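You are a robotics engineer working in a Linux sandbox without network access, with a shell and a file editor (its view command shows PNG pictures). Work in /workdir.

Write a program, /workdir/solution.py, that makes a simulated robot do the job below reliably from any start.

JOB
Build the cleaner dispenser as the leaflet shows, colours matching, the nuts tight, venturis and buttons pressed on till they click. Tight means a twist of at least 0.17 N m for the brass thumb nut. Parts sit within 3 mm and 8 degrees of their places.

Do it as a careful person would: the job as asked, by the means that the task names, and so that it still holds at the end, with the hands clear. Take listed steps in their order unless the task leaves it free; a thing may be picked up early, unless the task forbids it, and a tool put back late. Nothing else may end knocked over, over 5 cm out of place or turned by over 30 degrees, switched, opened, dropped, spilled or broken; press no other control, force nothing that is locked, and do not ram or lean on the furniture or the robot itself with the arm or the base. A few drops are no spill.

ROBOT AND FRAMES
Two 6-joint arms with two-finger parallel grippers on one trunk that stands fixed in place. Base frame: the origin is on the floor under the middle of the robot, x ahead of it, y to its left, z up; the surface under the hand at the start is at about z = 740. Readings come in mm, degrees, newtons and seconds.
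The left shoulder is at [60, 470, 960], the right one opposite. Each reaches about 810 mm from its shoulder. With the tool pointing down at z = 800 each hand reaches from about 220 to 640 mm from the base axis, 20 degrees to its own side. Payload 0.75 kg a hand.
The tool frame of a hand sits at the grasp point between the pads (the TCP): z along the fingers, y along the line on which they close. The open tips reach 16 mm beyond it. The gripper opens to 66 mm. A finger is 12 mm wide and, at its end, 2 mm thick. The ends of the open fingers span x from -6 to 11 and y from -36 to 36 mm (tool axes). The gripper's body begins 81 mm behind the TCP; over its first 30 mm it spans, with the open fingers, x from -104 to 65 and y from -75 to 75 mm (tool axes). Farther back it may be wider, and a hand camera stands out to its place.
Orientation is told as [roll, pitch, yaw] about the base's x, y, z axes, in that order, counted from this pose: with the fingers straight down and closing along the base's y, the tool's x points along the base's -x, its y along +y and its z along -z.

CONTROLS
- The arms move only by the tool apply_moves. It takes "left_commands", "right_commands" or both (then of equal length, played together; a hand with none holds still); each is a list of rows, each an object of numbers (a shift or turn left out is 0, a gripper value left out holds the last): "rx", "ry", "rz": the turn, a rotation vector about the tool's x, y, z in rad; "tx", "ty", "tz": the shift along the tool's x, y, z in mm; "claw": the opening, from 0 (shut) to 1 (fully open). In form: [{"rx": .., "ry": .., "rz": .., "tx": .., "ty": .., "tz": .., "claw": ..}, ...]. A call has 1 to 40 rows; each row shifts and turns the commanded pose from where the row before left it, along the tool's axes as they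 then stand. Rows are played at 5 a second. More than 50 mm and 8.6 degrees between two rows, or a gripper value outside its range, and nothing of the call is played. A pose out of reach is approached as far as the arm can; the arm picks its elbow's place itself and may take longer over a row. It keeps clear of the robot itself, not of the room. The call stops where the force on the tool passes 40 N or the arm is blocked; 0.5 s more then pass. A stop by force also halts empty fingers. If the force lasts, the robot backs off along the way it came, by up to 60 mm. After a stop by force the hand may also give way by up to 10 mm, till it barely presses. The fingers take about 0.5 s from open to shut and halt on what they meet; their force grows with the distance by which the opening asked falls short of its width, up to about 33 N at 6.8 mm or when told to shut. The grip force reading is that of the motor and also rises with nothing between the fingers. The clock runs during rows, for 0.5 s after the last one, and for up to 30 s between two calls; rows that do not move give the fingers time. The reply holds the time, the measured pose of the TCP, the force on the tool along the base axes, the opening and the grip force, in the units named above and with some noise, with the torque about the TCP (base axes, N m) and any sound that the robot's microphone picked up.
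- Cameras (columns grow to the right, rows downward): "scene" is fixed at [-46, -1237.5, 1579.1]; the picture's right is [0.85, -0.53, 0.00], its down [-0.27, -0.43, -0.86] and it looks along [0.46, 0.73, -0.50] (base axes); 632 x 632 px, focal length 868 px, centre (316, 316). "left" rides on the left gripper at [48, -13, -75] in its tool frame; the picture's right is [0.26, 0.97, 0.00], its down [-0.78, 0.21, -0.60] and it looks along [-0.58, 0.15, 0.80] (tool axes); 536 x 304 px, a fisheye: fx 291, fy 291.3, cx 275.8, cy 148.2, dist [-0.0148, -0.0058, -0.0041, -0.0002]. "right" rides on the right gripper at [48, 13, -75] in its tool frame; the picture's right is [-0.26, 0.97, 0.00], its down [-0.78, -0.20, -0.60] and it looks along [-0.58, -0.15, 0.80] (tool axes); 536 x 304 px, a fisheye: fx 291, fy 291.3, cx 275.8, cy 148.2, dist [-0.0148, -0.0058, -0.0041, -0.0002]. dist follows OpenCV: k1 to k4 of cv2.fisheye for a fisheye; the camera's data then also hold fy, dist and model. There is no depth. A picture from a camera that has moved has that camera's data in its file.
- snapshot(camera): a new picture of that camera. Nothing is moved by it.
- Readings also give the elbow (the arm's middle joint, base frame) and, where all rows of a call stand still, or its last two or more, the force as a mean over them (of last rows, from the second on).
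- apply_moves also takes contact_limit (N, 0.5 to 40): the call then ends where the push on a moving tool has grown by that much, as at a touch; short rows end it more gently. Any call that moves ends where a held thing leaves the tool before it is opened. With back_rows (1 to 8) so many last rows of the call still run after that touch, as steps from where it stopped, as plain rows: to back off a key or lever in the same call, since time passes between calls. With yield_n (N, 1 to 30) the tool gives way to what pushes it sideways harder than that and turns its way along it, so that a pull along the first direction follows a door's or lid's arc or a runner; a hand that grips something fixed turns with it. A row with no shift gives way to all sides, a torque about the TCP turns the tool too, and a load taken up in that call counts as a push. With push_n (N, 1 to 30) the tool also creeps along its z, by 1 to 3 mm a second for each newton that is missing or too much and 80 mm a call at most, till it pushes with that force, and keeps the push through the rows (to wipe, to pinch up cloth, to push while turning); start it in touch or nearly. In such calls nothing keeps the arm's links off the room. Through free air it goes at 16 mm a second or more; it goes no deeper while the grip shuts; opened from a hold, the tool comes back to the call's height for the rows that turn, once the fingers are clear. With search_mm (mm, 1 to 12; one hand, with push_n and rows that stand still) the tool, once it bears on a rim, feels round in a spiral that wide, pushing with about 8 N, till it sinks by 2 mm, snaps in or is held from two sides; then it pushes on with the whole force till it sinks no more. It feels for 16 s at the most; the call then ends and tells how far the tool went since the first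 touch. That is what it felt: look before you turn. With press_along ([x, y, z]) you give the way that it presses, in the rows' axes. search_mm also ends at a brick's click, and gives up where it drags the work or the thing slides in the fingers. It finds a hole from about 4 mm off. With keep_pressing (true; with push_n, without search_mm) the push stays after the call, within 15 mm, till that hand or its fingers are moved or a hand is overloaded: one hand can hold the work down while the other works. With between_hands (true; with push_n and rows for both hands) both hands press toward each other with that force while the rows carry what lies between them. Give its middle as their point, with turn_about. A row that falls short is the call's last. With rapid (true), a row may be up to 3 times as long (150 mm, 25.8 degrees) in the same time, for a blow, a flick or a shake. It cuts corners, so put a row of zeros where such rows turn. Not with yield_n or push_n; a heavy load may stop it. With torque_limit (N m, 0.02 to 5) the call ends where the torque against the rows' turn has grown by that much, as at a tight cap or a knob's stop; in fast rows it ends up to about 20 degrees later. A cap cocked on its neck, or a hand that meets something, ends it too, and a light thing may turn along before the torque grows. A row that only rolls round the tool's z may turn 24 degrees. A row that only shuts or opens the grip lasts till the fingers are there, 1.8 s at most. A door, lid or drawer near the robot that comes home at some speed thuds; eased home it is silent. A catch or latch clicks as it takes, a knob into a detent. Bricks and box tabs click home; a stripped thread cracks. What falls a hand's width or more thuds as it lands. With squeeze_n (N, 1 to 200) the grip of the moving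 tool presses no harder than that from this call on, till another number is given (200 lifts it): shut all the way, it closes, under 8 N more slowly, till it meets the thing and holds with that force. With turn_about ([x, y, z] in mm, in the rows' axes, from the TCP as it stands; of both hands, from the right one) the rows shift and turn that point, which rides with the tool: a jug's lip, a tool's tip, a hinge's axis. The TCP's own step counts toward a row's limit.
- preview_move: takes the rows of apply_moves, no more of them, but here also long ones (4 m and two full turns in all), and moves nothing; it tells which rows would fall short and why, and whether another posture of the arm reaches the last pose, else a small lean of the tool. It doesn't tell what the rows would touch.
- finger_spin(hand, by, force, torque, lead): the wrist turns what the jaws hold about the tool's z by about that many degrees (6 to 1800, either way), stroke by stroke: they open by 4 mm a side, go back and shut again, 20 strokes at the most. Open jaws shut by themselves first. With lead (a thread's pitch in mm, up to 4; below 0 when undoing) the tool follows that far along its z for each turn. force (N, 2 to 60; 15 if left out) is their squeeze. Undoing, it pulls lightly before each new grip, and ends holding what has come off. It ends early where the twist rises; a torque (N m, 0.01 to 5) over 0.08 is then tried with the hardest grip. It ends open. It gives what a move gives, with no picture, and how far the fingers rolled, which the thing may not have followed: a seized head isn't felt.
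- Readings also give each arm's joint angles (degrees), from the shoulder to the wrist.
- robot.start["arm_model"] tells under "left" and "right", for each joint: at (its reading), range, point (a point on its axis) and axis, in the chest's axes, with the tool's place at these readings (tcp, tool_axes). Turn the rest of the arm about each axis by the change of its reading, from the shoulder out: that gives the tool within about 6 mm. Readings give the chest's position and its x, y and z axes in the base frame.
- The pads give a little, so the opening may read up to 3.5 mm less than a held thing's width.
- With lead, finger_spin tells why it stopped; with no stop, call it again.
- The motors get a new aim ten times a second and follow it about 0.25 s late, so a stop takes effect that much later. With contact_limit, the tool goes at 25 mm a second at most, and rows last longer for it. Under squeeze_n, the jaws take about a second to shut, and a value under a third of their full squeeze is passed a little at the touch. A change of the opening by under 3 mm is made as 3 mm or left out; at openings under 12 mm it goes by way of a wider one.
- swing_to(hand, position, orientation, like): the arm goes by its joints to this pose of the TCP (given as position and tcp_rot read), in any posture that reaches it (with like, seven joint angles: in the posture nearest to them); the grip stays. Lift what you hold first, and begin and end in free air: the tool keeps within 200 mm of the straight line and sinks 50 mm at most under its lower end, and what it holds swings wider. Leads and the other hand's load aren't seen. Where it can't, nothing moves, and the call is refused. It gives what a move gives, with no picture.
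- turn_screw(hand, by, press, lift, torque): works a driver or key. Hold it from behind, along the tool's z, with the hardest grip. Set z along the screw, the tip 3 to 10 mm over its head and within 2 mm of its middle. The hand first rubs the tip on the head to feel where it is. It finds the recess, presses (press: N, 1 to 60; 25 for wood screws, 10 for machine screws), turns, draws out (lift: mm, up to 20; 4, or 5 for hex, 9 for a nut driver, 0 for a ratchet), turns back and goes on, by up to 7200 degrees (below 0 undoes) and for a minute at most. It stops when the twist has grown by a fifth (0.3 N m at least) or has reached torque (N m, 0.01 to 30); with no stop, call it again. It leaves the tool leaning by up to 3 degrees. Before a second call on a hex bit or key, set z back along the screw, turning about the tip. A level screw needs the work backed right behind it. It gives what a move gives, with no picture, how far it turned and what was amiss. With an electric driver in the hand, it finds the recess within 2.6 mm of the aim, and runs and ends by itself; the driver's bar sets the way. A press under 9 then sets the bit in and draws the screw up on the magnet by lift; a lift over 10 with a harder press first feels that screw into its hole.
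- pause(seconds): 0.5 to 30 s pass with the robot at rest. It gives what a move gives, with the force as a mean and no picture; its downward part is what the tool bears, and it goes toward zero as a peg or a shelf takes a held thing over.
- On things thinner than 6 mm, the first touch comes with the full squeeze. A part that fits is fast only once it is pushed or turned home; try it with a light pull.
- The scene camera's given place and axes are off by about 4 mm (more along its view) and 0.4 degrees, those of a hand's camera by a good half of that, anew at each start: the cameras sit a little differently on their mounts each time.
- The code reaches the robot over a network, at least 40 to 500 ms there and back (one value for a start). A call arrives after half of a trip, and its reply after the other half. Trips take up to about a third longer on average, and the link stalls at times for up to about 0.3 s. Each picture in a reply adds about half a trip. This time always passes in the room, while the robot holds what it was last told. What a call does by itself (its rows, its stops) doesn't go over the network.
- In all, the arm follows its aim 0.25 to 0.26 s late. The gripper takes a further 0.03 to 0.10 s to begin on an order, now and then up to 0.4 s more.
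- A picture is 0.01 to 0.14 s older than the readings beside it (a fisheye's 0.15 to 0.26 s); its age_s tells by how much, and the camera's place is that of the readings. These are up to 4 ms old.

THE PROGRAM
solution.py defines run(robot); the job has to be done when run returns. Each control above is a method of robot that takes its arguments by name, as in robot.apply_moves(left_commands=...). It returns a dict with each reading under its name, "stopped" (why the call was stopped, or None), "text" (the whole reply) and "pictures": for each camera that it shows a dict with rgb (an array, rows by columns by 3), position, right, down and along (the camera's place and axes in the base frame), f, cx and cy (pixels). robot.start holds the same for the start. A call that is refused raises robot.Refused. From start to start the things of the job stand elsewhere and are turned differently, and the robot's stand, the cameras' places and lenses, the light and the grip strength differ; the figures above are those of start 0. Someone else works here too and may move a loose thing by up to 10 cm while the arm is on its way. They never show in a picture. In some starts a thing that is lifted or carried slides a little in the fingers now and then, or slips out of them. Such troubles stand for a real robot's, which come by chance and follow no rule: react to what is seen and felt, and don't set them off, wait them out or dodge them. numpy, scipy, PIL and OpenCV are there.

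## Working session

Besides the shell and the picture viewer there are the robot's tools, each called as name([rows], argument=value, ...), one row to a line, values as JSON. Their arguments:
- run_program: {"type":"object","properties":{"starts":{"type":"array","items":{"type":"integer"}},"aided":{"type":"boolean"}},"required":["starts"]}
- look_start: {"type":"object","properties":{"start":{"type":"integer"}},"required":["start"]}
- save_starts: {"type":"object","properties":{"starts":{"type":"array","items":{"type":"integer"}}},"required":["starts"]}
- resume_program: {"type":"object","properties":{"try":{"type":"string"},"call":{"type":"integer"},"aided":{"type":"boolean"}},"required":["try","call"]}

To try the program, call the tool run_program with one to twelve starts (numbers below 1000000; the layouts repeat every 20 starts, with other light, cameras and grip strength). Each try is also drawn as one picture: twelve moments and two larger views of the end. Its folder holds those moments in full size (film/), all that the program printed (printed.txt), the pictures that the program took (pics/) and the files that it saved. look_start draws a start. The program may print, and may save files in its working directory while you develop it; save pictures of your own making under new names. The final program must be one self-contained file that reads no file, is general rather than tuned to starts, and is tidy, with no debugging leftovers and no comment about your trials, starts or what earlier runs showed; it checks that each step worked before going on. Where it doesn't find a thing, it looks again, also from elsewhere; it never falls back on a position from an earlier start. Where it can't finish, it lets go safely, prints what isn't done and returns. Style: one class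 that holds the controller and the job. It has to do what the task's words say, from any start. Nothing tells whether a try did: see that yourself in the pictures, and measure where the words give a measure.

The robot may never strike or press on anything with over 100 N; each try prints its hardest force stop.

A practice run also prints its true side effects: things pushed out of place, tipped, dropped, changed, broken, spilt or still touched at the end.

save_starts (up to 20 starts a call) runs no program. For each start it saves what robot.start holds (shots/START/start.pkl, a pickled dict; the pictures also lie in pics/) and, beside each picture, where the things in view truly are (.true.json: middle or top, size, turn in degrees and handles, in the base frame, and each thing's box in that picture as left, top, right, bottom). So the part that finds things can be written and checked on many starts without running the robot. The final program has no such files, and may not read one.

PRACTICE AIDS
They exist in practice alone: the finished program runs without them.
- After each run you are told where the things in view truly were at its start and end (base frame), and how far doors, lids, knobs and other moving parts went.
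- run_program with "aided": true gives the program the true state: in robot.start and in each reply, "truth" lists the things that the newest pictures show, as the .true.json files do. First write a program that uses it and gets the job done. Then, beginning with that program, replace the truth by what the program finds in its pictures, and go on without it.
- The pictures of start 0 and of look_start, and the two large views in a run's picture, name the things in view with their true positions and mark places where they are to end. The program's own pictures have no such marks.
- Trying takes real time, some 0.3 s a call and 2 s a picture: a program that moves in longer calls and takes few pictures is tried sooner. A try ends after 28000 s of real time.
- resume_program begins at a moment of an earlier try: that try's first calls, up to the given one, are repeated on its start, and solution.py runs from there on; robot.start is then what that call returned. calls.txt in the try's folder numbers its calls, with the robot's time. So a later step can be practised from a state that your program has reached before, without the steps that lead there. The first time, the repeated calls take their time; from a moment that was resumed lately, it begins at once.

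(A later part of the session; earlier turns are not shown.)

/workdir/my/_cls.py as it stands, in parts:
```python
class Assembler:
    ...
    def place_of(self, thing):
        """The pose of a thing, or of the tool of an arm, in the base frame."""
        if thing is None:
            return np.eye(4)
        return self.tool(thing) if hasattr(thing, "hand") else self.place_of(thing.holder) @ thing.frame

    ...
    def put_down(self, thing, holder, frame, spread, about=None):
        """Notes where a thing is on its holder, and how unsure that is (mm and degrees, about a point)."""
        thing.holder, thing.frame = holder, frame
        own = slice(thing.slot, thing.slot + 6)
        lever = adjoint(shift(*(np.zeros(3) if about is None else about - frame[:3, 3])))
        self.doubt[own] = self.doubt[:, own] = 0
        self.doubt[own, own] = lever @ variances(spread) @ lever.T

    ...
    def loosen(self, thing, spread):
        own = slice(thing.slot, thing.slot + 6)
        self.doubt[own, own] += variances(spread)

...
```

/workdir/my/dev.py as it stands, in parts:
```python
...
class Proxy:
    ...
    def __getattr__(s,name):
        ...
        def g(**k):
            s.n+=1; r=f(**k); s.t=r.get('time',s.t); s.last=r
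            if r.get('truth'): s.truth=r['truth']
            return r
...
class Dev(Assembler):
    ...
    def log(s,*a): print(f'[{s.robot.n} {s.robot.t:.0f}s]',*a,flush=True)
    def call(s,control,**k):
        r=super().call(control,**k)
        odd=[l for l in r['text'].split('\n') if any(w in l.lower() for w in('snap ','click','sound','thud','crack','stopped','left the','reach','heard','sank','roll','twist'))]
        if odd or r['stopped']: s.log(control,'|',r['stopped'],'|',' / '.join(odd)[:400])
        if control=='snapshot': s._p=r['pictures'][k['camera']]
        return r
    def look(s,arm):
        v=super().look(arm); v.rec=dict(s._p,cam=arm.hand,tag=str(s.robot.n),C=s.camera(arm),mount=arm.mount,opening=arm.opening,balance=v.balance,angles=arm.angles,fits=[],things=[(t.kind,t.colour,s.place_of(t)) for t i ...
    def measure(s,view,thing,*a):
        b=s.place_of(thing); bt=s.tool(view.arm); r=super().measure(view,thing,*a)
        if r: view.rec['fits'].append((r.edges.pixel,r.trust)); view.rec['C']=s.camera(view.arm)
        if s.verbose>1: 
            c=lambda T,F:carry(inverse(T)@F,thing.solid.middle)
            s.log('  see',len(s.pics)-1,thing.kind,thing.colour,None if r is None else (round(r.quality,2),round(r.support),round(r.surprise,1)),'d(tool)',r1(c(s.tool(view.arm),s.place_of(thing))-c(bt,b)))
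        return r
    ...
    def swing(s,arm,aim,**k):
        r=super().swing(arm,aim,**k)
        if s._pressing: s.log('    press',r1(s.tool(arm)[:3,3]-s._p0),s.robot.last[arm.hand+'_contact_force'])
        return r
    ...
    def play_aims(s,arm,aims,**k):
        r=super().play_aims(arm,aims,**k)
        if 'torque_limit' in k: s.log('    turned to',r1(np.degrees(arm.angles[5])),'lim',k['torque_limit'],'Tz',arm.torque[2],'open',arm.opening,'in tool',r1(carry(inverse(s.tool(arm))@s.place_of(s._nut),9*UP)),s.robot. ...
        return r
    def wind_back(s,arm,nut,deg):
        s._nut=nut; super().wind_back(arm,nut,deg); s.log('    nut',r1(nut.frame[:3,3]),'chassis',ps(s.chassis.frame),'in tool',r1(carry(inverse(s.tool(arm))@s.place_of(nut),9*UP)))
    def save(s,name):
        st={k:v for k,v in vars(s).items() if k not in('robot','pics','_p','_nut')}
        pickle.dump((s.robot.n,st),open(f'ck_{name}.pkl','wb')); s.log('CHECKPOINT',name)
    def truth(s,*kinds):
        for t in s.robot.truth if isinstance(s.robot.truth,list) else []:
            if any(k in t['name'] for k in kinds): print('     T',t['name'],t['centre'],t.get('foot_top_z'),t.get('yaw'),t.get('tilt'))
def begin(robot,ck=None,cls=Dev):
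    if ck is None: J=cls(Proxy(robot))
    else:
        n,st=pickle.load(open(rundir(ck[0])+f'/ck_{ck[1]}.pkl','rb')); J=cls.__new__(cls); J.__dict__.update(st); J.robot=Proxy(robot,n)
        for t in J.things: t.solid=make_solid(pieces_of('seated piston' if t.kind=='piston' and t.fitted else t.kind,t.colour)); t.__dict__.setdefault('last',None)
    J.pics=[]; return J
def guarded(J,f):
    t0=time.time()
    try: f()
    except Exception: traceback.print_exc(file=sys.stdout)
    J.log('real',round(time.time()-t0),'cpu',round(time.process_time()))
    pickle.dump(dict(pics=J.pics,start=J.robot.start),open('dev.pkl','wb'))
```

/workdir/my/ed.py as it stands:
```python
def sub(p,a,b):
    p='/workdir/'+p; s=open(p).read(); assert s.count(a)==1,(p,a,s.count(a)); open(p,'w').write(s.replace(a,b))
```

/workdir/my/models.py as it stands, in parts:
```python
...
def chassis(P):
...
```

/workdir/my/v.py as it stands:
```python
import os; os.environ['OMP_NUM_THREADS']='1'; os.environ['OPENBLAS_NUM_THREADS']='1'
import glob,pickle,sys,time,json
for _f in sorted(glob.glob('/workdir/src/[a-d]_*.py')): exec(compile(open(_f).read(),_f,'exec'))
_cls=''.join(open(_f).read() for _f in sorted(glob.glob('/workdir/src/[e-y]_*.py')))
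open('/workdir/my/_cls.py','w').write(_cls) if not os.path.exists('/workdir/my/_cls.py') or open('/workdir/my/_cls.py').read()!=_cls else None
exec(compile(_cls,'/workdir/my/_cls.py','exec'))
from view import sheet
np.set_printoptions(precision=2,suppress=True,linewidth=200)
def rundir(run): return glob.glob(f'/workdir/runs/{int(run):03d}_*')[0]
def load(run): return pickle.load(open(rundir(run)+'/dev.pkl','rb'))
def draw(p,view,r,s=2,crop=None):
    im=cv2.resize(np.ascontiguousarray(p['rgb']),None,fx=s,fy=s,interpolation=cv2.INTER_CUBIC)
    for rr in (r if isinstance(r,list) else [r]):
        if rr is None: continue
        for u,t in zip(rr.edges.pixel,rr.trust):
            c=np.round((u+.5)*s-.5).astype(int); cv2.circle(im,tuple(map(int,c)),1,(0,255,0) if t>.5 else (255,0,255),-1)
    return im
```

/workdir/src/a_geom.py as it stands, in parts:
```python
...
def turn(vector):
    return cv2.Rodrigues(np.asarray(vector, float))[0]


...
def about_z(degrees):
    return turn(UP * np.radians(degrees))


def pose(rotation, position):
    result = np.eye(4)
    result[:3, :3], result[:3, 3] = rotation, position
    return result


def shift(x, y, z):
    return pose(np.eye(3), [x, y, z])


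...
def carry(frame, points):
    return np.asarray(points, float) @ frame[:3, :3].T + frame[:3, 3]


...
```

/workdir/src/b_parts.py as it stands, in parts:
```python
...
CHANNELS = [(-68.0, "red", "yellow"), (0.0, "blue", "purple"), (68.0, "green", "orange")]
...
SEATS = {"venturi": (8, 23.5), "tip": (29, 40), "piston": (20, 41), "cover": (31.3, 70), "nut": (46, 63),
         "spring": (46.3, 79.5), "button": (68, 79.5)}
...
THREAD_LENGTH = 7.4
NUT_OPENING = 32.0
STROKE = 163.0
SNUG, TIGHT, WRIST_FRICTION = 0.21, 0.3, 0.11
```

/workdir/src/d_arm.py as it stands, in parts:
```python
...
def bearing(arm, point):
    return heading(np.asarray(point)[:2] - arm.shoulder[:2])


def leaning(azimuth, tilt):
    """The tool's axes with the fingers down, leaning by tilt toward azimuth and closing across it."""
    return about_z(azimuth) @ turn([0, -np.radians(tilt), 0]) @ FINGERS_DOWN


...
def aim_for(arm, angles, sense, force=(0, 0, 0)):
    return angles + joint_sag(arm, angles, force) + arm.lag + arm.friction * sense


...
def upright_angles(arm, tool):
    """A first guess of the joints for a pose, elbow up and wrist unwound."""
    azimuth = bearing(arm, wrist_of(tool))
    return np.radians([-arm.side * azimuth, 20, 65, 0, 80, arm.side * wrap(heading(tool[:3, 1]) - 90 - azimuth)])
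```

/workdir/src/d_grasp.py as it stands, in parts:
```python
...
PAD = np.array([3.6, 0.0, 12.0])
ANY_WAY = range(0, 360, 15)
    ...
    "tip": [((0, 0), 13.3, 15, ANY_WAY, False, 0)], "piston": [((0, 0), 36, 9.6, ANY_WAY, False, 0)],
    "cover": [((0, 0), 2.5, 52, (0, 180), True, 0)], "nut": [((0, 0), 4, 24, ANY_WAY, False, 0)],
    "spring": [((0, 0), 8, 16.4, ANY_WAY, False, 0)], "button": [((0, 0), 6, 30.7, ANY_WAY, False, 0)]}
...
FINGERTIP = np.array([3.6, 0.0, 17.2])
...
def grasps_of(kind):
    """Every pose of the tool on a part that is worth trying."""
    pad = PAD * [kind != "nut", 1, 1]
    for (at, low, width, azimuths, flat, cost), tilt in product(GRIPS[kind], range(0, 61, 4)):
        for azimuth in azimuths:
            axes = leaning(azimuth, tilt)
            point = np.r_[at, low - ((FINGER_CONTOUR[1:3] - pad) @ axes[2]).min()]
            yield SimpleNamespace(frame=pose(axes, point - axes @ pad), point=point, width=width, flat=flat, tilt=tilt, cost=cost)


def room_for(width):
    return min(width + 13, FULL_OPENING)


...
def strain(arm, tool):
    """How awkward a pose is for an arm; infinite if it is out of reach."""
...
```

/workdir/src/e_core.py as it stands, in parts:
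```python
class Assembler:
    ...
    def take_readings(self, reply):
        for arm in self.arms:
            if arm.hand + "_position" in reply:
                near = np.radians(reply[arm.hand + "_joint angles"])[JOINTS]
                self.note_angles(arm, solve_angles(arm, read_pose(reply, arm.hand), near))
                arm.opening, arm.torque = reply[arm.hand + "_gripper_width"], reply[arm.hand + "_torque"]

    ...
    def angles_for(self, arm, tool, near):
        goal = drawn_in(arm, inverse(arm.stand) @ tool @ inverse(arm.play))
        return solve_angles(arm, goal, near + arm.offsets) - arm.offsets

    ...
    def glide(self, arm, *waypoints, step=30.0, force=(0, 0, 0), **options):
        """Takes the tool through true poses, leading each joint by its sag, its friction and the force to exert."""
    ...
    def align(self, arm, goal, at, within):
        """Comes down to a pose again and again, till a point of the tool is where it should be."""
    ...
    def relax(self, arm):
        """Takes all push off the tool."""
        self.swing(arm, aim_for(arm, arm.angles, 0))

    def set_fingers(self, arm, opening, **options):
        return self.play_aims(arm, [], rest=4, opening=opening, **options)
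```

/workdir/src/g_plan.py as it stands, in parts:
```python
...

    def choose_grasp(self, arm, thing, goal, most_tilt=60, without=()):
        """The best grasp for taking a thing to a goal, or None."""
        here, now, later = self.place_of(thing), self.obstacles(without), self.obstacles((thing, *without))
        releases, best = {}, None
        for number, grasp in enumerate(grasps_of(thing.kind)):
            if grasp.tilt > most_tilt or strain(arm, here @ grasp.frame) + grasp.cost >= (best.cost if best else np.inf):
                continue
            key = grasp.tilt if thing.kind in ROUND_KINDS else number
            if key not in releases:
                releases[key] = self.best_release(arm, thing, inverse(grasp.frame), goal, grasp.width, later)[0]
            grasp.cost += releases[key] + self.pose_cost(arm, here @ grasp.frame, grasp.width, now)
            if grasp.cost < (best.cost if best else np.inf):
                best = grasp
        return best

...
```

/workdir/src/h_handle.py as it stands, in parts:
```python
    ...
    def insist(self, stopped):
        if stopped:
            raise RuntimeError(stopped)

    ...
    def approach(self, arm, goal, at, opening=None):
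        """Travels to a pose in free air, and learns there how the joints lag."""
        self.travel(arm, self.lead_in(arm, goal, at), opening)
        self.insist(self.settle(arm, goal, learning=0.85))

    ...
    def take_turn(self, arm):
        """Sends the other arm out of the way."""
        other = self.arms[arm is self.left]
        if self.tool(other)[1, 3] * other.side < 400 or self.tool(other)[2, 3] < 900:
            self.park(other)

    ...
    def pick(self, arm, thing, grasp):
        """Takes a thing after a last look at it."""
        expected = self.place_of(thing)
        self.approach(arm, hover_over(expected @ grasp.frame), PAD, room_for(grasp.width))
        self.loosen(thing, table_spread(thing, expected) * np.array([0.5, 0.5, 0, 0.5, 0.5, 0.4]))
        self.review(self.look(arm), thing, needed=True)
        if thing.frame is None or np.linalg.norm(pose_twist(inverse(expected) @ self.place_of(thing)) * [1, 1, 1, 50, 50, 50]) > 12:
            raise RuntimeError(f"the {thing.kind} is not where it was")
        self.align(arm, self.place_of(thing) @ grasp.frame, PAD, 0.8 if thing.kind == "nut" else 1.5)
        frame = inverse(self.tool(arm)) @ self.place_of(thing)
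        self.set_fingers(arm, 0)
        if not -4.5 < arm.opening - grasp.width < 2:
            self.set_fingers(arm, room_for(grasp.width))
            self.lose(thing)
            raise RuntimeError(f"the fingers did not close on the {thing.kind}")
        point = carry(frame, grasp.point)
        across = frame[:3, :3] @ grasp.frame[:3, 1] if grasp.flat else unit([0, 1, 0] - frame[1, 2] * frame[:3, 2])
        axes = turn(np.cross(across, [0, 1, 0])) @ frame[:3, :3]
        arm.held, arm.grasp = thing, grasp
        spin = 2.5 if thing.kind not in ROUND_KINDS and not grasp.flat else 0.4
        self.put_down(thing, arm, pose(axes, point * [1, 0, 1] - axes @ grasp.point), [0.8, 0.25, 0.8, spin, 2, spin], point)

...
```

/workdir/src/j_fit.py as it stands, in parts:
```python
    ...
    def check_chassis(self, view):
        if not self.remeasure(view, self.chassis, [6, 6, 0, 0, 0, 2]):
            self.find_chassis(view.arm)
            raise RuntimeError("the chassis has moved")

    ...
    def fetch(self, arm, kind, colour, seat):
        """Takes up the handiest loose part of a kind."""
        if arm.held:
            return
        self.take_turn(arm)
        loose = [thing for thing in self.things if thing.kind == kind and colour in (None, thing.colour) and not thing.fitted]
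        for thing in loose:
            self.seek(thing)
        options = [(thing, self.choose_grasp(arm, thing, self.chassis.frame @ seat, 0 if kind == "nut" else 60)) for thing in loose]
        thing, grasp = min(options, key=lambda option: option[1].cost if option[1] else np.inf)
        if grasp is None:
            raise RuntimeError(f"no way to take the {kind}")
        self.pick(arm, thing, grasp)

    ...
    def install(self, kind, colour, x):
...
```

resume_program(try="036_start4", call=633, aided=true)

```text
start 4: the program ran to its end; ended at 1153 s after 2 calls; force stops 0; side effects: none; picture: runs/037_start4/film.png
truly, at the start (base frame, mm): dispenser chassis middle [520.0, -13.0, 771.0], turned -81.0 degrees; red piston middle [558.0, 241.0, 770.0], turned 121.0 degrees; yellow metering tip middle [705.0, 256.0, 758.0], turned 99.0 degrees; return spring middle [463.0, -244.0, 751.0], turned 70.0 degrees; blue piston middle [611.0, 349.0, 770.0], turned 93.0 degrees; purple metering tip middle [693.0, 335.0, 758.0], turned 99.0 degrees; return spring middle [376.0, -225.0, 751.0], turned 54.0 degrees; green piston middle [618.0, 216.0, 770.0], turned 65.0 degrees; orange metering tip middle [699.0, 296.0, 758.0], turned 99.0 degrees; return spring middle [384.0, -339.0, 751.0], turned 129.0 degrees; valve cover middle [693.0, -371.0, 747.0], turned -82.0 degrees; venturi middle [359.0, 134.0, 756.0], turned -51.0 degrees; red push button middle [510.0, -384.0, 749.0], turned 101.0 degrees; venturi middle [462.0, 236.0, 756.0], turned -111.0 degrees; blue push button middle [597.0, -285.0, 749.0], turned 76.0 degrees; venturi middle [503.0, 306.0, 756.0], turned -84.0 degrees
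truly, at the end (base frame, mm): dispenser chassis middle [291.0, -62.0, 771.0], turned -85.0 degrees; red piston middle [331.0, 1.0, 790.0], turned 96.0 degrees; yellow metering tip middle [275.0, -3.0, 785.0], turned 43.0 degrees; return spring middle [463.0, -244.0, 751.0], turned 70.0 degrees; blue piston middle [336.0, -67.0, 790.0], turned 37.0 degrees; purple metering tip middle [281.0, -71.0, 785.0], turned 29.0 degrees; return spring middle [362.0, -269.0, 751.0], turned 54.0 degrees; green piston middle [341.0, -135.0, 790.0], turned 25.0 degrees; orange metering tip middle [286.0, -139.0, 785.0], turned 43.0 degrees; return spring middle [384.0, -339.0, 751.0], turned 129.0 degrees; valve cover middle [336.0, -66.0, 779.0], turned -85.0 degrees; venturi middle [279.0, -139.0, 764.0], turned -85.0 degrees; red push button middle [510.0, -384.0, 749.0], turned 101.0 degrees; venturi middle [268.0, -4.0, 764.0], turned -85.0 degrees; blue push button middle [525.0, -281.0, 749.0], turned 76.0 degrees; venturi middle [274.0, -72.0, 764.0], turned -85.0 degrees
[635 1153s]   see 0 chassis steel (0.59, 237, 0.4) d(tool) [-0.5, 0.1, -0.1]
[635 1153s]   see 0 nut brass (0.61, 41, 1.3) d(tool) [0.4, -0.1, -0.2]
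Traceback (most recent call last):
  File "/workdir/my/dev.py", line 84, in guarded
    try: f()
         ~^^
  File "solution.py", line 10, in f
    st('start')
    ~~^^^^^^^^^
  File "solution.py", line 9, in st
    def st(tag): J.log(tag,np.degrees(arm.aim-arm.angles).round(2),'in tool',r1(carry(inverse(J.tool(arm))@J.place_of(nut),9*UP)),J.robot.last['left_contact_force'],arm.torque)
                                                                                                                                  ~~~~~~~~~~~~^^^^^^^^^^^^^^^^^^^^^^
KeyError: 'left_contact_force'
[635 1153s] real 2 cpu 1
```

```bash
cd /workdir; cat runs/037*/printed.txt | cut -c1-170; cd my; python3 view.py 37 "range(12)" 4 1.6 crop nofit
```

```text
[635 1153s]   see 0 chassis steel (0.59, 237, 0.4) d(tool) [-0.5, 0.1, -0.1]
[635 1153s]   see 0 nut brass (0.61, 41, 1.3) d(tool) [0.4, -0.1, -0.2]
Traceback (most recent call last):
  File "/workdir/my/dev.py", line 84, in guarded
    try: f()
         ~^^
  File "solution.py", line 10, in f
    st('start')
    ~~^^^^^^^^^
  File "solution.py", line 9, in st
    def st(tag): J.log(tag,np.degrees(arm.aim-arm.angles).round(2),'in tool',r1(carry(inverse(J.tool(arm))@J.place_of(nut),9*UP)),J.robot.last['left_contact_force'],arm.t
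                                                                                                                                  ~~~~~~~~~~~~^^^^^^^^^^^^^^^^^^^^^^
KeyError: 'left_contact_force'
[635 1153s] real 2 cpu 1
```

View /workdir/my/a.png

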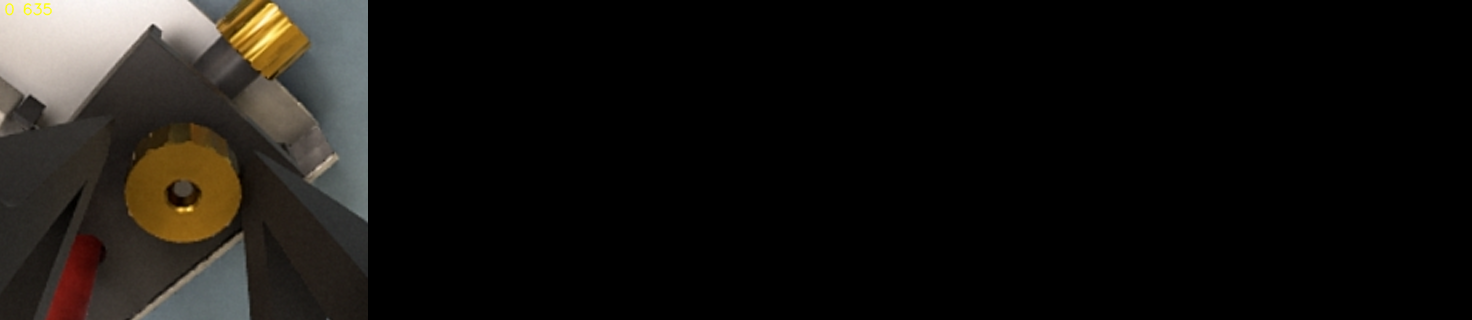

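```bash
cd /workdir; python3 - <<'E'
import sys; sys.path.insert(0,'/workdir/my')
from ed import sub
sub('my/dev.py',"s.t=r.get('time',s.t); s.last=r","s.t=r.get('time',s.t)\n            if name!='snapshot': s.last=r")
E
```

```text
(no output)
```

resume_program(try="036_start4", call=633, aided=true)

```text
start 4: the program ran to its end; ended at 1194 s after 35 calls; force stops 0; side effects: none; picture: runs/038_start4/film.png
truly, at the start (base frame, mm): dispenser chassis middle [520.0, -13.0, 771.0], turned -81.0 degrees; red piston middle [558.0, 241.0, 770.0], turned 121.0 degrees; yellow metering tip middle [705.0, 256.0, 758.0], turned 99.0 degrees; return spring middle [463.0, -244.0, 751.0], turned 70.0 degrees; blue piston middle [611.0, 349.0, 770.0], turned 93.0 degrees; purple metering tip middle [693.0, 335.0, 758.0], turned 99.0 degrees; return spring middle [376.0, -225.0, 751.0], turned 54.0 degrees; green piston middle [618.0, 216.0, 770.0], turned 65.0 degrees; orange metering tip middle [699.0, 296.0, 758.0], turned 99.0 degrees; return spring middle [384.0, -339.0, 751.0], turned 129.0 degrees; valve cover middle [693.0, -371.0, 747.0], turned -82.0 degrees; venturi middle [359.0, 134.0, 756.0], turned -51.0 degrees; red push button middle [510.0, -384.0, 749.0], turned 101.0 degrees; venturi middle [462.0, 236.0, 756.0], turned -111.0 degrees; blue push button middle [597.0, -285.0, 749.0], turned 76.0 degrees; venturi middle [503.0, 306.0, 756.0], turned -84.0 degrees
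truly, at the end (base frame, mm): dispenser chassis middle [291.0, -62.0, 771.0], turned -85.0 degrees; red piston middle [331.0, 1.0, 790.0], turned 96.0 degrees; yellow metering tip middle [275.0, -3.0, 785.0], turned 43.0 degrees; return spring middle [463.0, -244.0, 751.0], turned 70.0 degrees; blue piston middle [336.0, -67.0, 790.0], turned 37.0 degrees; purple metering tip middle [281.0, -71.0, 785.0], turned 29.0 degrees; return spring middle [362.0, -269.0, 751.0], turned 54.0 degrees; green piston middle [341.0, -135.0, 790.0], turned 25.0 degrees; orange metering tip middle [286.0, -139.0, 785.0], turned 43.0 degrees; return spring middle [384.0, -339.0, 751.0], turned 129.0 degrees; valve cover middle [336.0, -66.0, 779.0], turned -85.0 degrees; venturi middle [279.0, -139.0, 764.0], turned -85.0 degrees; red push button middle [510.0, -384.0, 749.0], turned 101.0 degrees; venturi middle [268.0, -4.0, 764.0], turned -85.0 degrees; blue push button middle [525.0, -281.0, 749.0], turned 76.0 degrees; venturi middle [274.0, -72.0, 764.0], turned -85.0 degrees
d(tool) [-0.2, -0.5, 0.0]
     T dispenser chassis [291.0, -62.0, 771.0] [740.0, 803.0] -85.0 0
[643 1163s] -40 [-0.11 -1.05 -0.71 -0.04 -0.09  0.35] in tool [0.7, -2.4, 10.8] [-0.3, 1.3, -0.8] [0.02, 0.11, -0.06]
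[644 1163s]   see 3 chassis steel (0.58, 249, 1.5) d(tool) [0.2, 0.5, -0.3]
     T dispenser chassis [291.0, -62.0, 771.0] [740.0, 803.0] -85.0 0
[646 1166s] -60 [-0.12 -1.21 -0.42 -0.03  0.05  0.59] in tool [2.7, -2.0, 10.8] [2.6, -2.9, 0.0] [0.06, 0.06, -0.06]
[647 1166s]   see 4 chassis steel (0.43, 97, 2.8) d(tool) [-0.1, -0.8, -0.3]
     T dispenser chassis [291.0, -62.0, 771.0] [740.0, 803.0] -85.0 0
[649 1170s] -80 [-0.06 -1.09 -0.66 -0.18  0.09  0.47] in tool [3.4, -3.3, 10.7] [-2.1, 2.8, -0.6] [-0.06, -0.05, -0.12]
[650 1170s]   see 5 chassis steel (0.56, 85, 0.9) d(tool) [0.2, 0.1, 0.2]
     T dispenser chassis [291.0, -62.0, 771.0] [740.0, 803.0] -85.0 0
[652 1173s] -100 [-0.03 -1.07 -0.55  0.12  0.1   0.37] in tool [5.7, -2.5, 11.2] [-0.7, 0.9, 0.0] [-0.01, 0.06, -0.06]
[653 1173s]   see 6 chassis steel (0.48, 65, 3.6) d(tool) [0.0, 0.3, -0.6]
     T dispenser chassis [291.0, -62.0, 771.0] [740.0, 803.0] -85.0 0
[655 1176s] -120 [-0.03 -1.1  -0.58  0.08  0.13  0.41] in tool [6.3, -2.1, 10.8] [0.3, -0.2, -0.6] [0.01, 0.02, -0.08]
[656 1176s]   see 7 chassis steel (0.59, 34, 1.8) d(tool) [-0.2, -0.3, -0.4]
     T dispenser chassis [291.0, -62.0, 771.0] [740.0, 803.0] -85.0 0
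[658 1180s] -140 [-0.02 -1.23 -0.31 -0.04 -0.24  0.58] in tool [6.6, -1.7, 10.8] [-1.4, 0.3, -0.2] [-0.01, -0.05, -0.14]
[659 1180s]   see 8 chassis steel (0.68, 68, 3.3) d(tool) [0.6, -0.3, -0.5]
     T dispenser chassis [291.0, -62.0, 771.0] [740.0, 803.0] -85.0 0
[661 1183s] -160 [-0.01 -1.11 -0.54  0.24  0.07  0.36] in tool [7.2, -0.1, 10.8] [0.4, -0.8, -0.5] [0.1, -0.02, -0.1]
[662 1183s]   see 9 chassis steel (0.64, 191, 0.8) d(tool) [-0.2, 0.3, 0.3]
     T dispenser chassis [291.0, -62.0, 771.0] [740.0, 803.0] -85.0 0
[664 1188s] 0 [ 0.15 -1.08 -0.56 -0.04  0.09 -0.37] in tool [1.4, -1.2, 11.9] [-0.3, 0.9, 0.4] [0.03, 0.01, 0.08]
[665 1188s]   see 10 chassis steel (0.58, 250, 0.7) d(tool) [0.0, 0.3, 0.0]
     T dispenser chassis [291.0, -62.0, 771.0] [740.0, 803.0] -85.0 0
[667 1193s] -163 [ 0.17 -1.06 -0.32  0.04 -0.09  0.06] in tool [6.6, 1.2, 12.0] [0.3, 0.3, -0.1] [-0.03, 0.01, -0.1]
[668 1193s]   see 11 chassis steel (0.63, 203, 1.3) d(tool) [-0.0, 0.2, -0.5]
     T dispenser chassis [291.0, -62.0, 771.0] [740.0, 803.0] -85.0 0
[668 1193s] real 34 cpu 3
```

```bash
cd /workdir; cat runs/038*/printed.txt | cut -c1-170; cd my; python3 view.py 38 "range(12)" 4 1.6 crop nofit
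```

```text
[635 1153s]   see 0 chassis steel (0.59, 234, 0.3) d(tool) [-0.5, 0.1, -0.1]
[635 1153s]   see 0 nut brass (0.62, 41, 1.2) d(tool) [0.4, -0.1, -0.2]
[635 1153s] start [ 0.05 -1.15 -0.35 -0.21  0.26  0.16] in tool [-0.0, 1.7, 9.1] [0.8, -0.5, 1.7] [0.1, 0.0, -0.01]
[637 1156s] 0 [-0.15 -1.18 -0.78 -0.18 -0.01  0.12] in tool [-0.5, 1.7, 9.5] [-1.8, 2.6, -1.2] [-0.01, 0.05, 0.08]
[638 1156s]   see 1 chassis steel (0.58, 233, 0.6) d(tool) [0.1, -0.0, 0.1]
     T dispenser chassis [291.0, -62.0, 771.0] [740.0, 803.0] -85.0 0
[640 1159s] -20 [-0.11 -1.23 -0.59 -0.18  0.27  0.38] in tool [1.3, 0.1, 9.9] [1.4, -2.9, -1.5] [0.05, 0.06, -0.09]
[641 1159s]   see 2 chassis steel (0.63, 271, 1.0) d(tool) [-0.2, -0.5, 0.0]
     T dispenser chassis [291.0, -62.0, 771.0] [740.0, 803.0] -85.0 0
[643 1163s] -40 [-0.11 -1.05 -0.71 -0.04 -0.09  0.35] in tool [0.7, -2.4, 10.8] [-0.3, 1.3, -0.8] [0.02, 0.11, -0.06]
[644 1163s]   see 3 chassis steel (0.58, 249, 1.5) d(tool) [0.2, 0.5, -0.3]
     T dispenser chassis [291.0, -62.0, 771.0] [740.0, 803.0] -85.0 0
[646 1166s] -60 [-0.12 -1.21 -0.42 -0.03  0.05  0.59] in tool [2.7, -2.0, 10.8] [2.6, -2.9, 0.0] [0.06, 0.06, -0.06]
[647 1166s]   see 4 chassis steel (0.43, 97, 2.8) d(tool) [-0.1, -0.8, -0.3]
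     T dispenser chassis [291.0, -62.0, 771.0] [740.0, 803.0] -85.0 0
[649 1170s] -80 [-0.06 -1.09 -0.66 -0.18  0.09  0.47] in tool [3.4, -3.3, 10.7] [-2.1, 2.8, -0.6] [-0.06, -0.05, -0.12]
[650 1170s]   see 5 chassis steel (0.56, 85, 0.9) d(tool) [0.2, 0.1, 0.2]
     T dispenser chassis [291.0, -62.0, 771.0] [740.0, 803.0] -85.0 0
[652 1173s] -100 [-0.03 -1.07 -0.55  0.12  0.1   0.37] in tool [5.7, -2.5, 11.2] [-0.7, 0.9, 0.0] [-0.01, 0.06, -0.06]
[653 1173s]   see 6 chassis steel (0.48, 65, 3.6) d(tool) [0.0, 0.3, -0.6]
     T dispenser chassis [291.0, -62.0, 771.0] [740.0, 803.0] -85.0 0
[655 1176s] -120 [-0.03 -1.1  -0.58  0.08  0.13  0.41] in tool [6.3, -2.1, 10.8] [0.3, -0.2, -0.6] [0.01, 0.02, -0.08]
[656 1176s]   see 7 chassis steel (0.59, 34, 1.8) d(tool) [-0.2, -0.3, -0.4]
     T dispenser chassis [291.0, -62.0, 771.0] [740.0, 803.0] -85.0 0
[658 1180s] -140 [-0.02 -1.23 -0.31 -0.04 -0.24  0.58] in tool [6.6, -1.7, 10.8] [-1.4, 0.3, -0.2] [-0.01, -0.05, -0.14]
[659 1180s]   see 8 chassis steel (0.68, 68, 3.3) d(tool) [0.6, -0.3, -0.5]
     T dispenser chassis [291.0, -62.0, 771.0] [740.0, 803.0] -85.0 0
[661 1183s] -160 [-0.01 -1.11 -0.54  0.24  0.07  0.36] in tool [7.2, -0.1, 10.8] [0.4, -0.8, -0.5] [0.1, -0.02, -0.1]
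[662 1183s]   see 9 chassis steel (0.64, 191, 0.8) d(tool) [-0.2, 0.3, 0.3]
     T dispenser chassis [291.0, -62.0, 771.0] [740.0, 803.0] -85.0 0
[664 1188s] 0 [ 0.15 -1.08 -0.56 -0.04  0.09 -0.37] in tool [1.4, -1.2, 11.9] [-0.3, 0.9, 0.4] [0.03, 0.01, 0.08]
[665 1188s]   see 10 chassis steel (0.58, 250, 0.7) d(tool) [0.0, 0.3, 0.0]
     T dispenser chassis [291.0, -62.0, 771.0] [740.0, 803.0] -85.0 0
[667 1193s] -163 [ 0.17 -1.06 -0.32  0.04 -0.09  0.06] in tool [6.6, 1.2, 12.0] [0.3, 0.3, -0.1] [-0.03, 0.01, -0.1]
[668 1193s]   see 11 chassis steel (0.63, 203, 1.3) d(tool) [-0.0, 0.2, -0.5]
     T dispenser chassis [291.0, -62.0, 771.0] [740.0, 803.0] -85.0 0
[668 1193s] real 34 cpu 3
```

View /workdir/my/a.png

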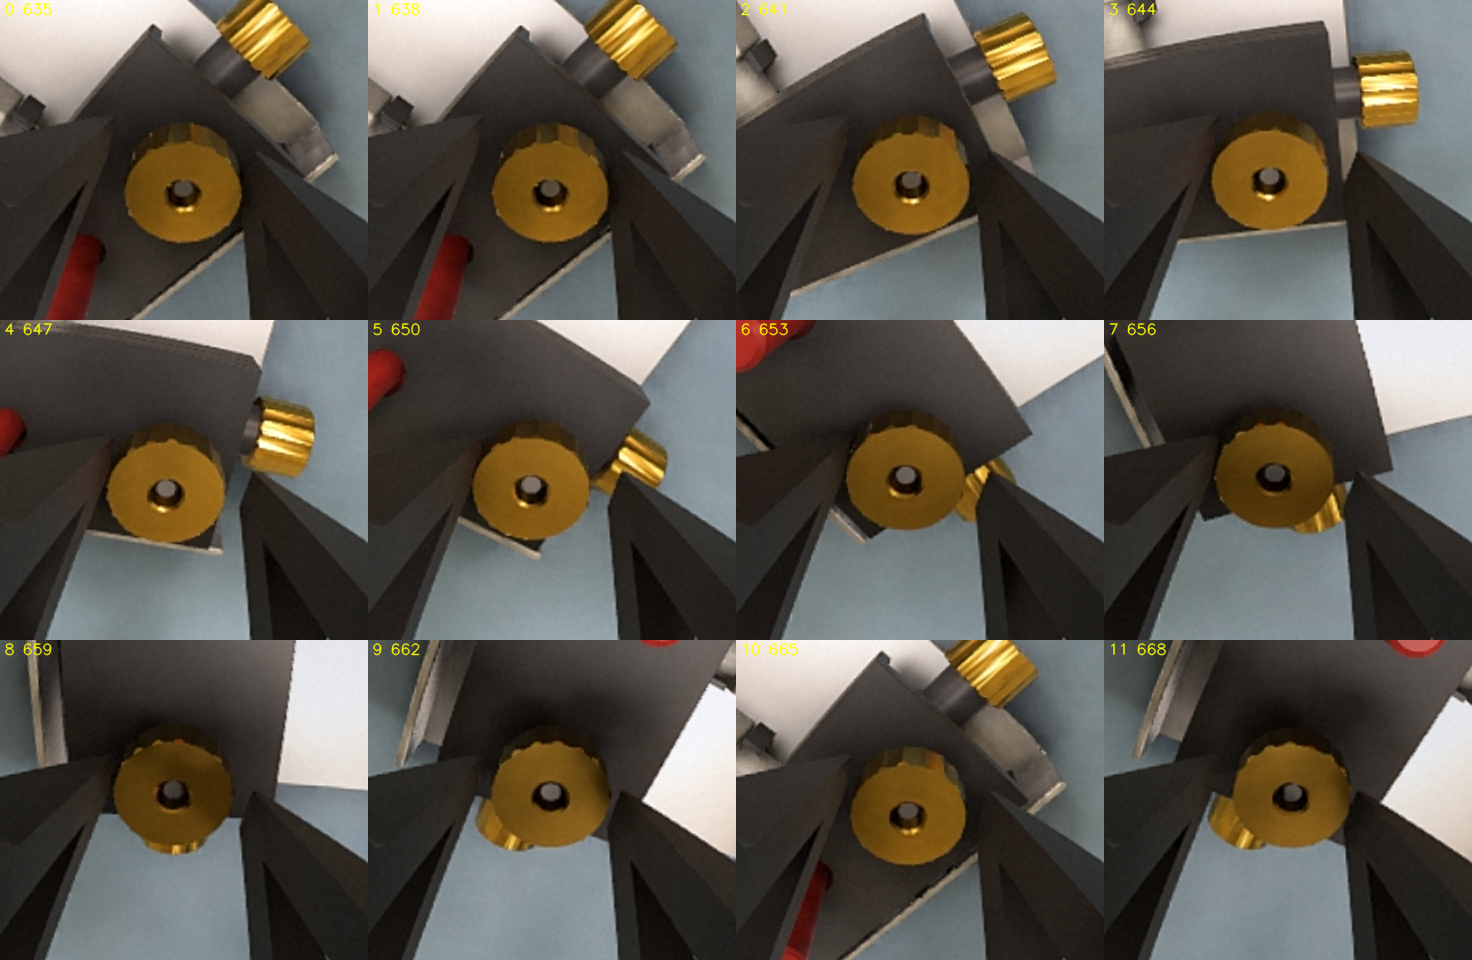

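```bash
cd /workdir/my
cat > ../src/k_nut.py <<'E'

    # ------------------------------------------------------------ tightening

    def around_nut(self, arm, nut, degrees, above=0.0):
        """The tool at a nut, rolled clockwise. Only the wrist's joints have to move to keep the pads' middle on the nut."""
        wrist = carry(self.place_of(nut), (WRIST + FINGERTIP[2] + 3.5 + above) * UP)
        axes = leaning(bearing(arm, wrist), 0) @ about_z(degrees) @ turn([0, -PAD[0] / (WRIST + PAD[2]), 0])
        return pose(axes, wrist + WRIST * axes[:, 2])

    def roll_aim(self, arm, nut, degrees, above=0.0):
        tool = self.around_nut(arm, nut, degrees, above)
        return aim_for(arm, self.angles_for(arm, tool, upright_angles(arm, tool)), 0)

    def grip_nut(self, arm, nut, degrees):
        """Rolls the open fingers to an angle above a nut, looks how far it has got and grips it."""
        self.insist(self.swing(arm, self.roll_aim(arm, nut, degrees, 20)))
        self.loosen(self.chassis, [1, 1, 0, 0, 0, 0.4])
        self.loosen(nut, [0, 0, 1, 0, 0, 0])
        if not self.measure(self.look(arm), nut):
            raise RuntimeError("the nut is not to be seen on its stud")
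        self.align(arm, self.around_nut(arm, nut, degrees), PAD, 1.6)
        self.set_fingers(arm, 0)
        if abs(arm.opening - NUT_WIDTH) > 2:
            raise RuntimeError("the fingers did not close on the nut")

    def release_nut(self, arm):
        self.relax(arm)
        self.set_fingers(arm, room_for(NUT_WIDTH))
        self.glide(arm, shift(0, 0, 20) @ self.tool(arm), step=15)

    def run_nut_down(self, arm, nut):
        """One long stroke of the wrist. Tells whether the nut has come to bear."""
        self.grip_nut(arm, nut, -STROKE)
        aims = [self.roll_aim(arm, nut, degrees) for degrees in np.linspace(-STROKE, STROKE, 41)[1:]]
        stopped = self.play_aims(arm, aims, rest=0, torque_limit=SNUG)
        bears = "torque" in (stopped or "") or arm.torque[2] > SNUG + WRIST_FRICTION
        self.release_nut(arm)
        self.insist(not bears and stopped)
        return bears

    def pull_nut_tight(self, arm, nut):
        """Turns a nut on by small steps, as far as the grip allows. Gives the greatest twist (N m)."""
        self.grip_nut(arm, nut, 0)
        twist = 0.0
        for degrees in range(8, 60, 6):
            if twist > AMPLY_TIGHT or self.swing(arm, self.roll_aim(arm, nut, degrees)):
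                break
            twist = max(twist, arm.torque[2] - WRIST_FRICTION)
        self.release_nut(arm)
        return twist

    def tighten(self, nut):
        arm = min(self.arms, key=lambda arm: strain(arm, self.around_nut(arm, nut, 0)))
        self.take_turn(arm)
        self.approach(arm, self.around_nut(arm, nut, 0, 25), PAD, room_for(NUT_WIDTH))
        self.check_chassis(self.look(arm))
        for _ in range(12):
            if self.run_nut_down(arm, nut) and self.pull_nut_tight(arm, nut) > TIGHT and nut.frame[2, 3] < SEATS["nut"][0] + 4:
                return
        raise RuntimeError("the nut does not get tight")
E
python3 - <<'E'
import sys; sys.path.insert(0,'/workdir/my')
from ed import sub
sub('src/b_parts.py','SNUG, TIGHT, WRIST_FRICTION = 0.21, 0.3, 0.11','SNUG, TIGHT, AMPLY_TIGHT, WRIST_FRICTION = 0.17, 0.21, 0.29, 0.11')
sub('src/b_parts.py','NUT_OPENING = 32.0','NUT_WIDTH = 24.0')
sub('src/b_parts.py','STROKE = 163.0','STROKE = 162.0')
sub('src/d_grasp.py','"nut": [((0, 0), 4, 24, ANY_WAY','"nut": [((0, 0), 4, NUT_WIDTH, ANY_WAY')
sub('src/d_grasp.py','''    pad = PAD * [kind != "nut", 1, 1]
''','')
sub('src/d_grasp.py','FINGER_CONTOUR[1:3] - pad','FINGER_CONTOUR[1:3] - PAD')
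sub('src/d_grasp.py','point - axes @ pad','point - axes @ PAD')
sub('src/h_handle.py','PAD, 0.8 if thing.kind == "nut" else 1.5)','PAD, 1.5)')
sub('src/j_fit.py','self.chassis.frame @ seat, 0 if kind == "nut" else 60))','self.chassis.frame @ seat))')
sub('src/g_plan.py','goal, most_tilt=60, without=())','goal, without=())')
sub('src/g_plan.py','grasp.tilt > most_tilt or ','')
sub('my/dev.py','''    def wind_back(s,arm,nut,deg):
        s._nut=nut; super().wind_back(arm,nut,deg);''','''    def pull_nut_tight(s,arm,nut):
        s._twisting=True
        try: t=super().pull_nut_tight(arm,nut)
        finally: s._twisting=False
        s.log('    TWIST',round(t,2),s._tz); s._tz=(); return t
    _twisting=False; _tz=()
    def grip_nut(s,arm,nut,deg):
        s._nut=nut; super().grip_nut(arm,nut,deg); s._tz=();''')
sub('my/dev.py','''        if s._pressing: s.log''','''        if s._twisting: s._tz+=(arm.torque[2],)
        if s._pressing: s.log''')
E
cat > ../solution.py <<'E'
import sys; sys.path.insert(0,'/workdir/my')
from dev import *
def run(robot):
    J=begin(robot,(36,'nut1')); J.verbose=2; J.robot.n=633
    def f():
        arm=J.left; J.take_readings(robot.start); J.call('pause',seconds=.5); J._seat=None
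        nut=[t for t in J.things if t.kind=='nut' and not t.fitted][0]; J.put_down(nut,J.chassis,shift(-110,47,53.4),[.3,.3,1,.3,.3,.1]); J._nut=nut
        J.right.aim=aim_for(J.right,J.right.angles,0); J.swing(J.right,J.right.aim); J.release_nut(arm)
        J.tighten(nut); nut.fitted=True; J.truth('chassis'); J.save('nuts')
        for x,_,_ in CHANNELS: J.install('spring',None,x); J.truth('spring')
        J.save('springs')
        for x,c,_ in CHANNELS: J.install('button',c,x); J.truth('button','spring','piston')
        J.save('buttons')
    guarded(J,f)
E
python3 -c "import dev"
```

```text
(no output)
```

resume_program(try="036_start4", call=633, aided=true)

```text
start 4: the program ran to its end; ended at 1677 s after 291 calls; force stops 0; side effects: none; picture: runs/039_start4/film.png
truly, at the start (base frame, mm): dispenser chassis middle [520.0, -13.0, 771.0], turned -81.0 degrees; red piston middle [558.0, 241.0, 770.0], turned 121.0 degrees; yellow metering tip middle [705.0, 256.0, 758.0], turned 99.0 degrees; return spring middle [463.0, -244.0, 751.0], turned 70.0 degrees; blue piston middle [611.0, 349.0, 770.0], turned 93.0 degrees; purple metering tip middle [693.0, 335.0, 758.0], turned 99.0 degrees; return spring middle [376.0, -225.0, 751.0], turned 54.0 degrees; green piston middle [618.0, 216.0, 770.0], turned 65.0 degrees; orange metering tip middle [699.0, 296.0, 758.0], turned 99.0 degrees; return spring middle [384.0, -339.0, 751.0], turned 129.0 degrees; valve cover middle [693.0, -371.0, 747.0], turned -82.0 degrees; venturi middle [359.0, 134.0, 756.0], turned -51.0 degrees; red push button middle [510.0, -384.0, 749.0], turned 101.0 degrees; venturi middle [462.0, 236.0, 756.0], turned -111.0 degrees; blue push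 button middle [597.0, -285.0, 749.0], turned 76.0 degrees; venturi middle [503.0, 306.0, 756.0], turned -84.0 degrees
truly, at the end (base frame, mm): dispenser chassis middle [292.0, -62.0, 771.0], turned -86.0 degrees; red piston middle [333.0, 1.0, 790.0], turned 93.0 degrees; yellow metering tip middle [276.0, -3.0, 785.0], turned 43.0 degrees; return spring middle [332.0, 2.0, 797.0], turned 101.0 degrees; purple metering tip middle [281.0, -71.0, 785.0], turned 28.0 degrees; return spring middle [337.0, -67.0, 797.0], turned 73.0 degrees; green piston middle [342.0, -134.0, 790.0], turned 26.0 degrees; orange metering tip middle [286.0, -138.0, 785.0], turned 43.0 degrees; return spring middle [342.0, -134.0, 797.0], turned 162.0 degrees; valve cover middle [337.0, -66.0, 778.0], turned -86.0 degrees; venturi middle [279.0, -139.0, 764.0], turned -86.0 degrees; red push button middle [333.0, 1.0, 817.0], turned 149.0 degrees; venturi middle [270.0, -3.0, 764.0], turned -86.0 degrees; blue push button middle [338.0, -66.0, 817.0], turned 110.0 degrees; venturi middle [275.0, -71.0, 764.0], turned -85.0 degrees; green push button middle [342.0, -134.0, 817.0], turned 104.0 degrees
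.57, 174, 0.4) d(tool) [-0.1, -0.1, 0.1]
[896 1632s]   see 23 button blue (0.87, 69, 1.3) d(tool) [-0.2, -0.2, -0.4]
[896 1632s]   left button blue [0.0, 0.2, 0.4, -0.7, -0.2, 0.0]
     T red piston [333.0, 1.0, 790.0] [760.0, 820.0] 93.0 0
     T return spring [332.0, 2.0, 797.0] [786.0, 807.0] 101.0 0
     T blue piston [338.0, -66.0, 790.0] [760.0, 820.0] 36.0 0
     T return spring [337.0, -67.0, 797.0] [786.0, 807.0] 73.0 0
     T green piston [342.0, -135.0, 790.0] [760.0, 820.0] 25.0 0
     T return spring [342.0, -134.0, 797.0] [786.0, 807.0] 162.0 0
     T red push button [333.0, 1.0, 817.0] [808.0, 826.0] 149.0 0
     T blue push button [338.0, -66.0, 817.0] [808.0, 826.0] 110.0 0
[896 1632s] pick right button green [437.1, -289.3, 740.0, -0.0, 0.0] tilt 0 w 30.7 cost 0.0
[899 1640s]     settle miss [-0.5, -0.4, -1.3]
[900 1640s]   see 24 button green (0.82, 65, 0.2) d(tool) [0.6, 0.1, -0.1]
[903 1645s]     settle miss [0.2, -0.3, -0.3]
[904 1647s]   held 29.8 pt [3.6, 0.0, 11.7]
[907 1653s]     settle miss [0.2, 0.3, 0.4] rel [-0.4, 0.2, 20.9, 1.9, 1.9, -0.1]
[908 1653s]   see 25 button green (0.76, 59, 0.6) d(tool) [-0.2, 0.1, 0.3]
[908 1653s]   see 25 chassis steel (0.59, 301, 1.8) d(tool) [-0.3, 0.3, 0.1]
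[911 1659s]     settle miss [-0.2, 0.2, -0.4] rel [-0.2, -0.2, 14.1, 1.4, 1.3, -0.0]
[913 1662s]     settle miss [0.3, -0.4, 0.4] rel [0.4, 0.3, 5.9, 0.7, 0.5, -0.0]
[915 1664s]     settle miss [0.7, 0.5, 3.0] rel [-0.5, 0.8, 1.5, 0.2, 0.1, -0.0]
[917 1667s]     press [0.3, -0.3, -0.8] [1.4, 2.1, 16.6]
[918 1668s] swing_to | None | heard: snap
[919 1669s]     press [-0.9, -1.3, -1.6] [-0.9, 0.3, 21.2]
[919 1669s]   leaving [0.9, -0.1, -0.1, 0.3, -0.2, 0.5]
[924 1676s]   see 26 chassis steel (0.63, 276, 5.7) d(tool) [-0.9, -0.1, -0.1]
[924 1676s]   see 26 button green (0.86, 68, 2.4) d(tool) [-0.0, -0.5, -0.7]
[924 1676s]   left button green [0.3, 0.3, 0.6, -0.3, -0.1, -0.0]
     T red piston [333.0, 1.0, 790.0] [760.0, 820.0] 93.0 0
     T return spring [332.0, 2.0, 797.0] [786.0, 807.0] 101.0 0
     T blue piston [338.0, -66.0, 790.0] [760.0, 820.0] 36.0 0
     T return spring [337.0, -67.0, 797.0] [786.0, 807.0] 73.0 0
     T green piston [342.0, -134.0, 790.0] [760.0, 820.0] 26.0 0
     T return spring [342.0, -134.0, 797.0] [786.0, 807.0] 162.0 0
     T red push button [333.0, 1.0, 817.0] [808.0, 826.0] 149.0 0
     T blue push button [338.0, -66.0, 817.0] [808.0, 826.0] 110.0 0
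[924 1676s] CHECKPOINT buttons
[924 1676s] real 904 cpu 21
```

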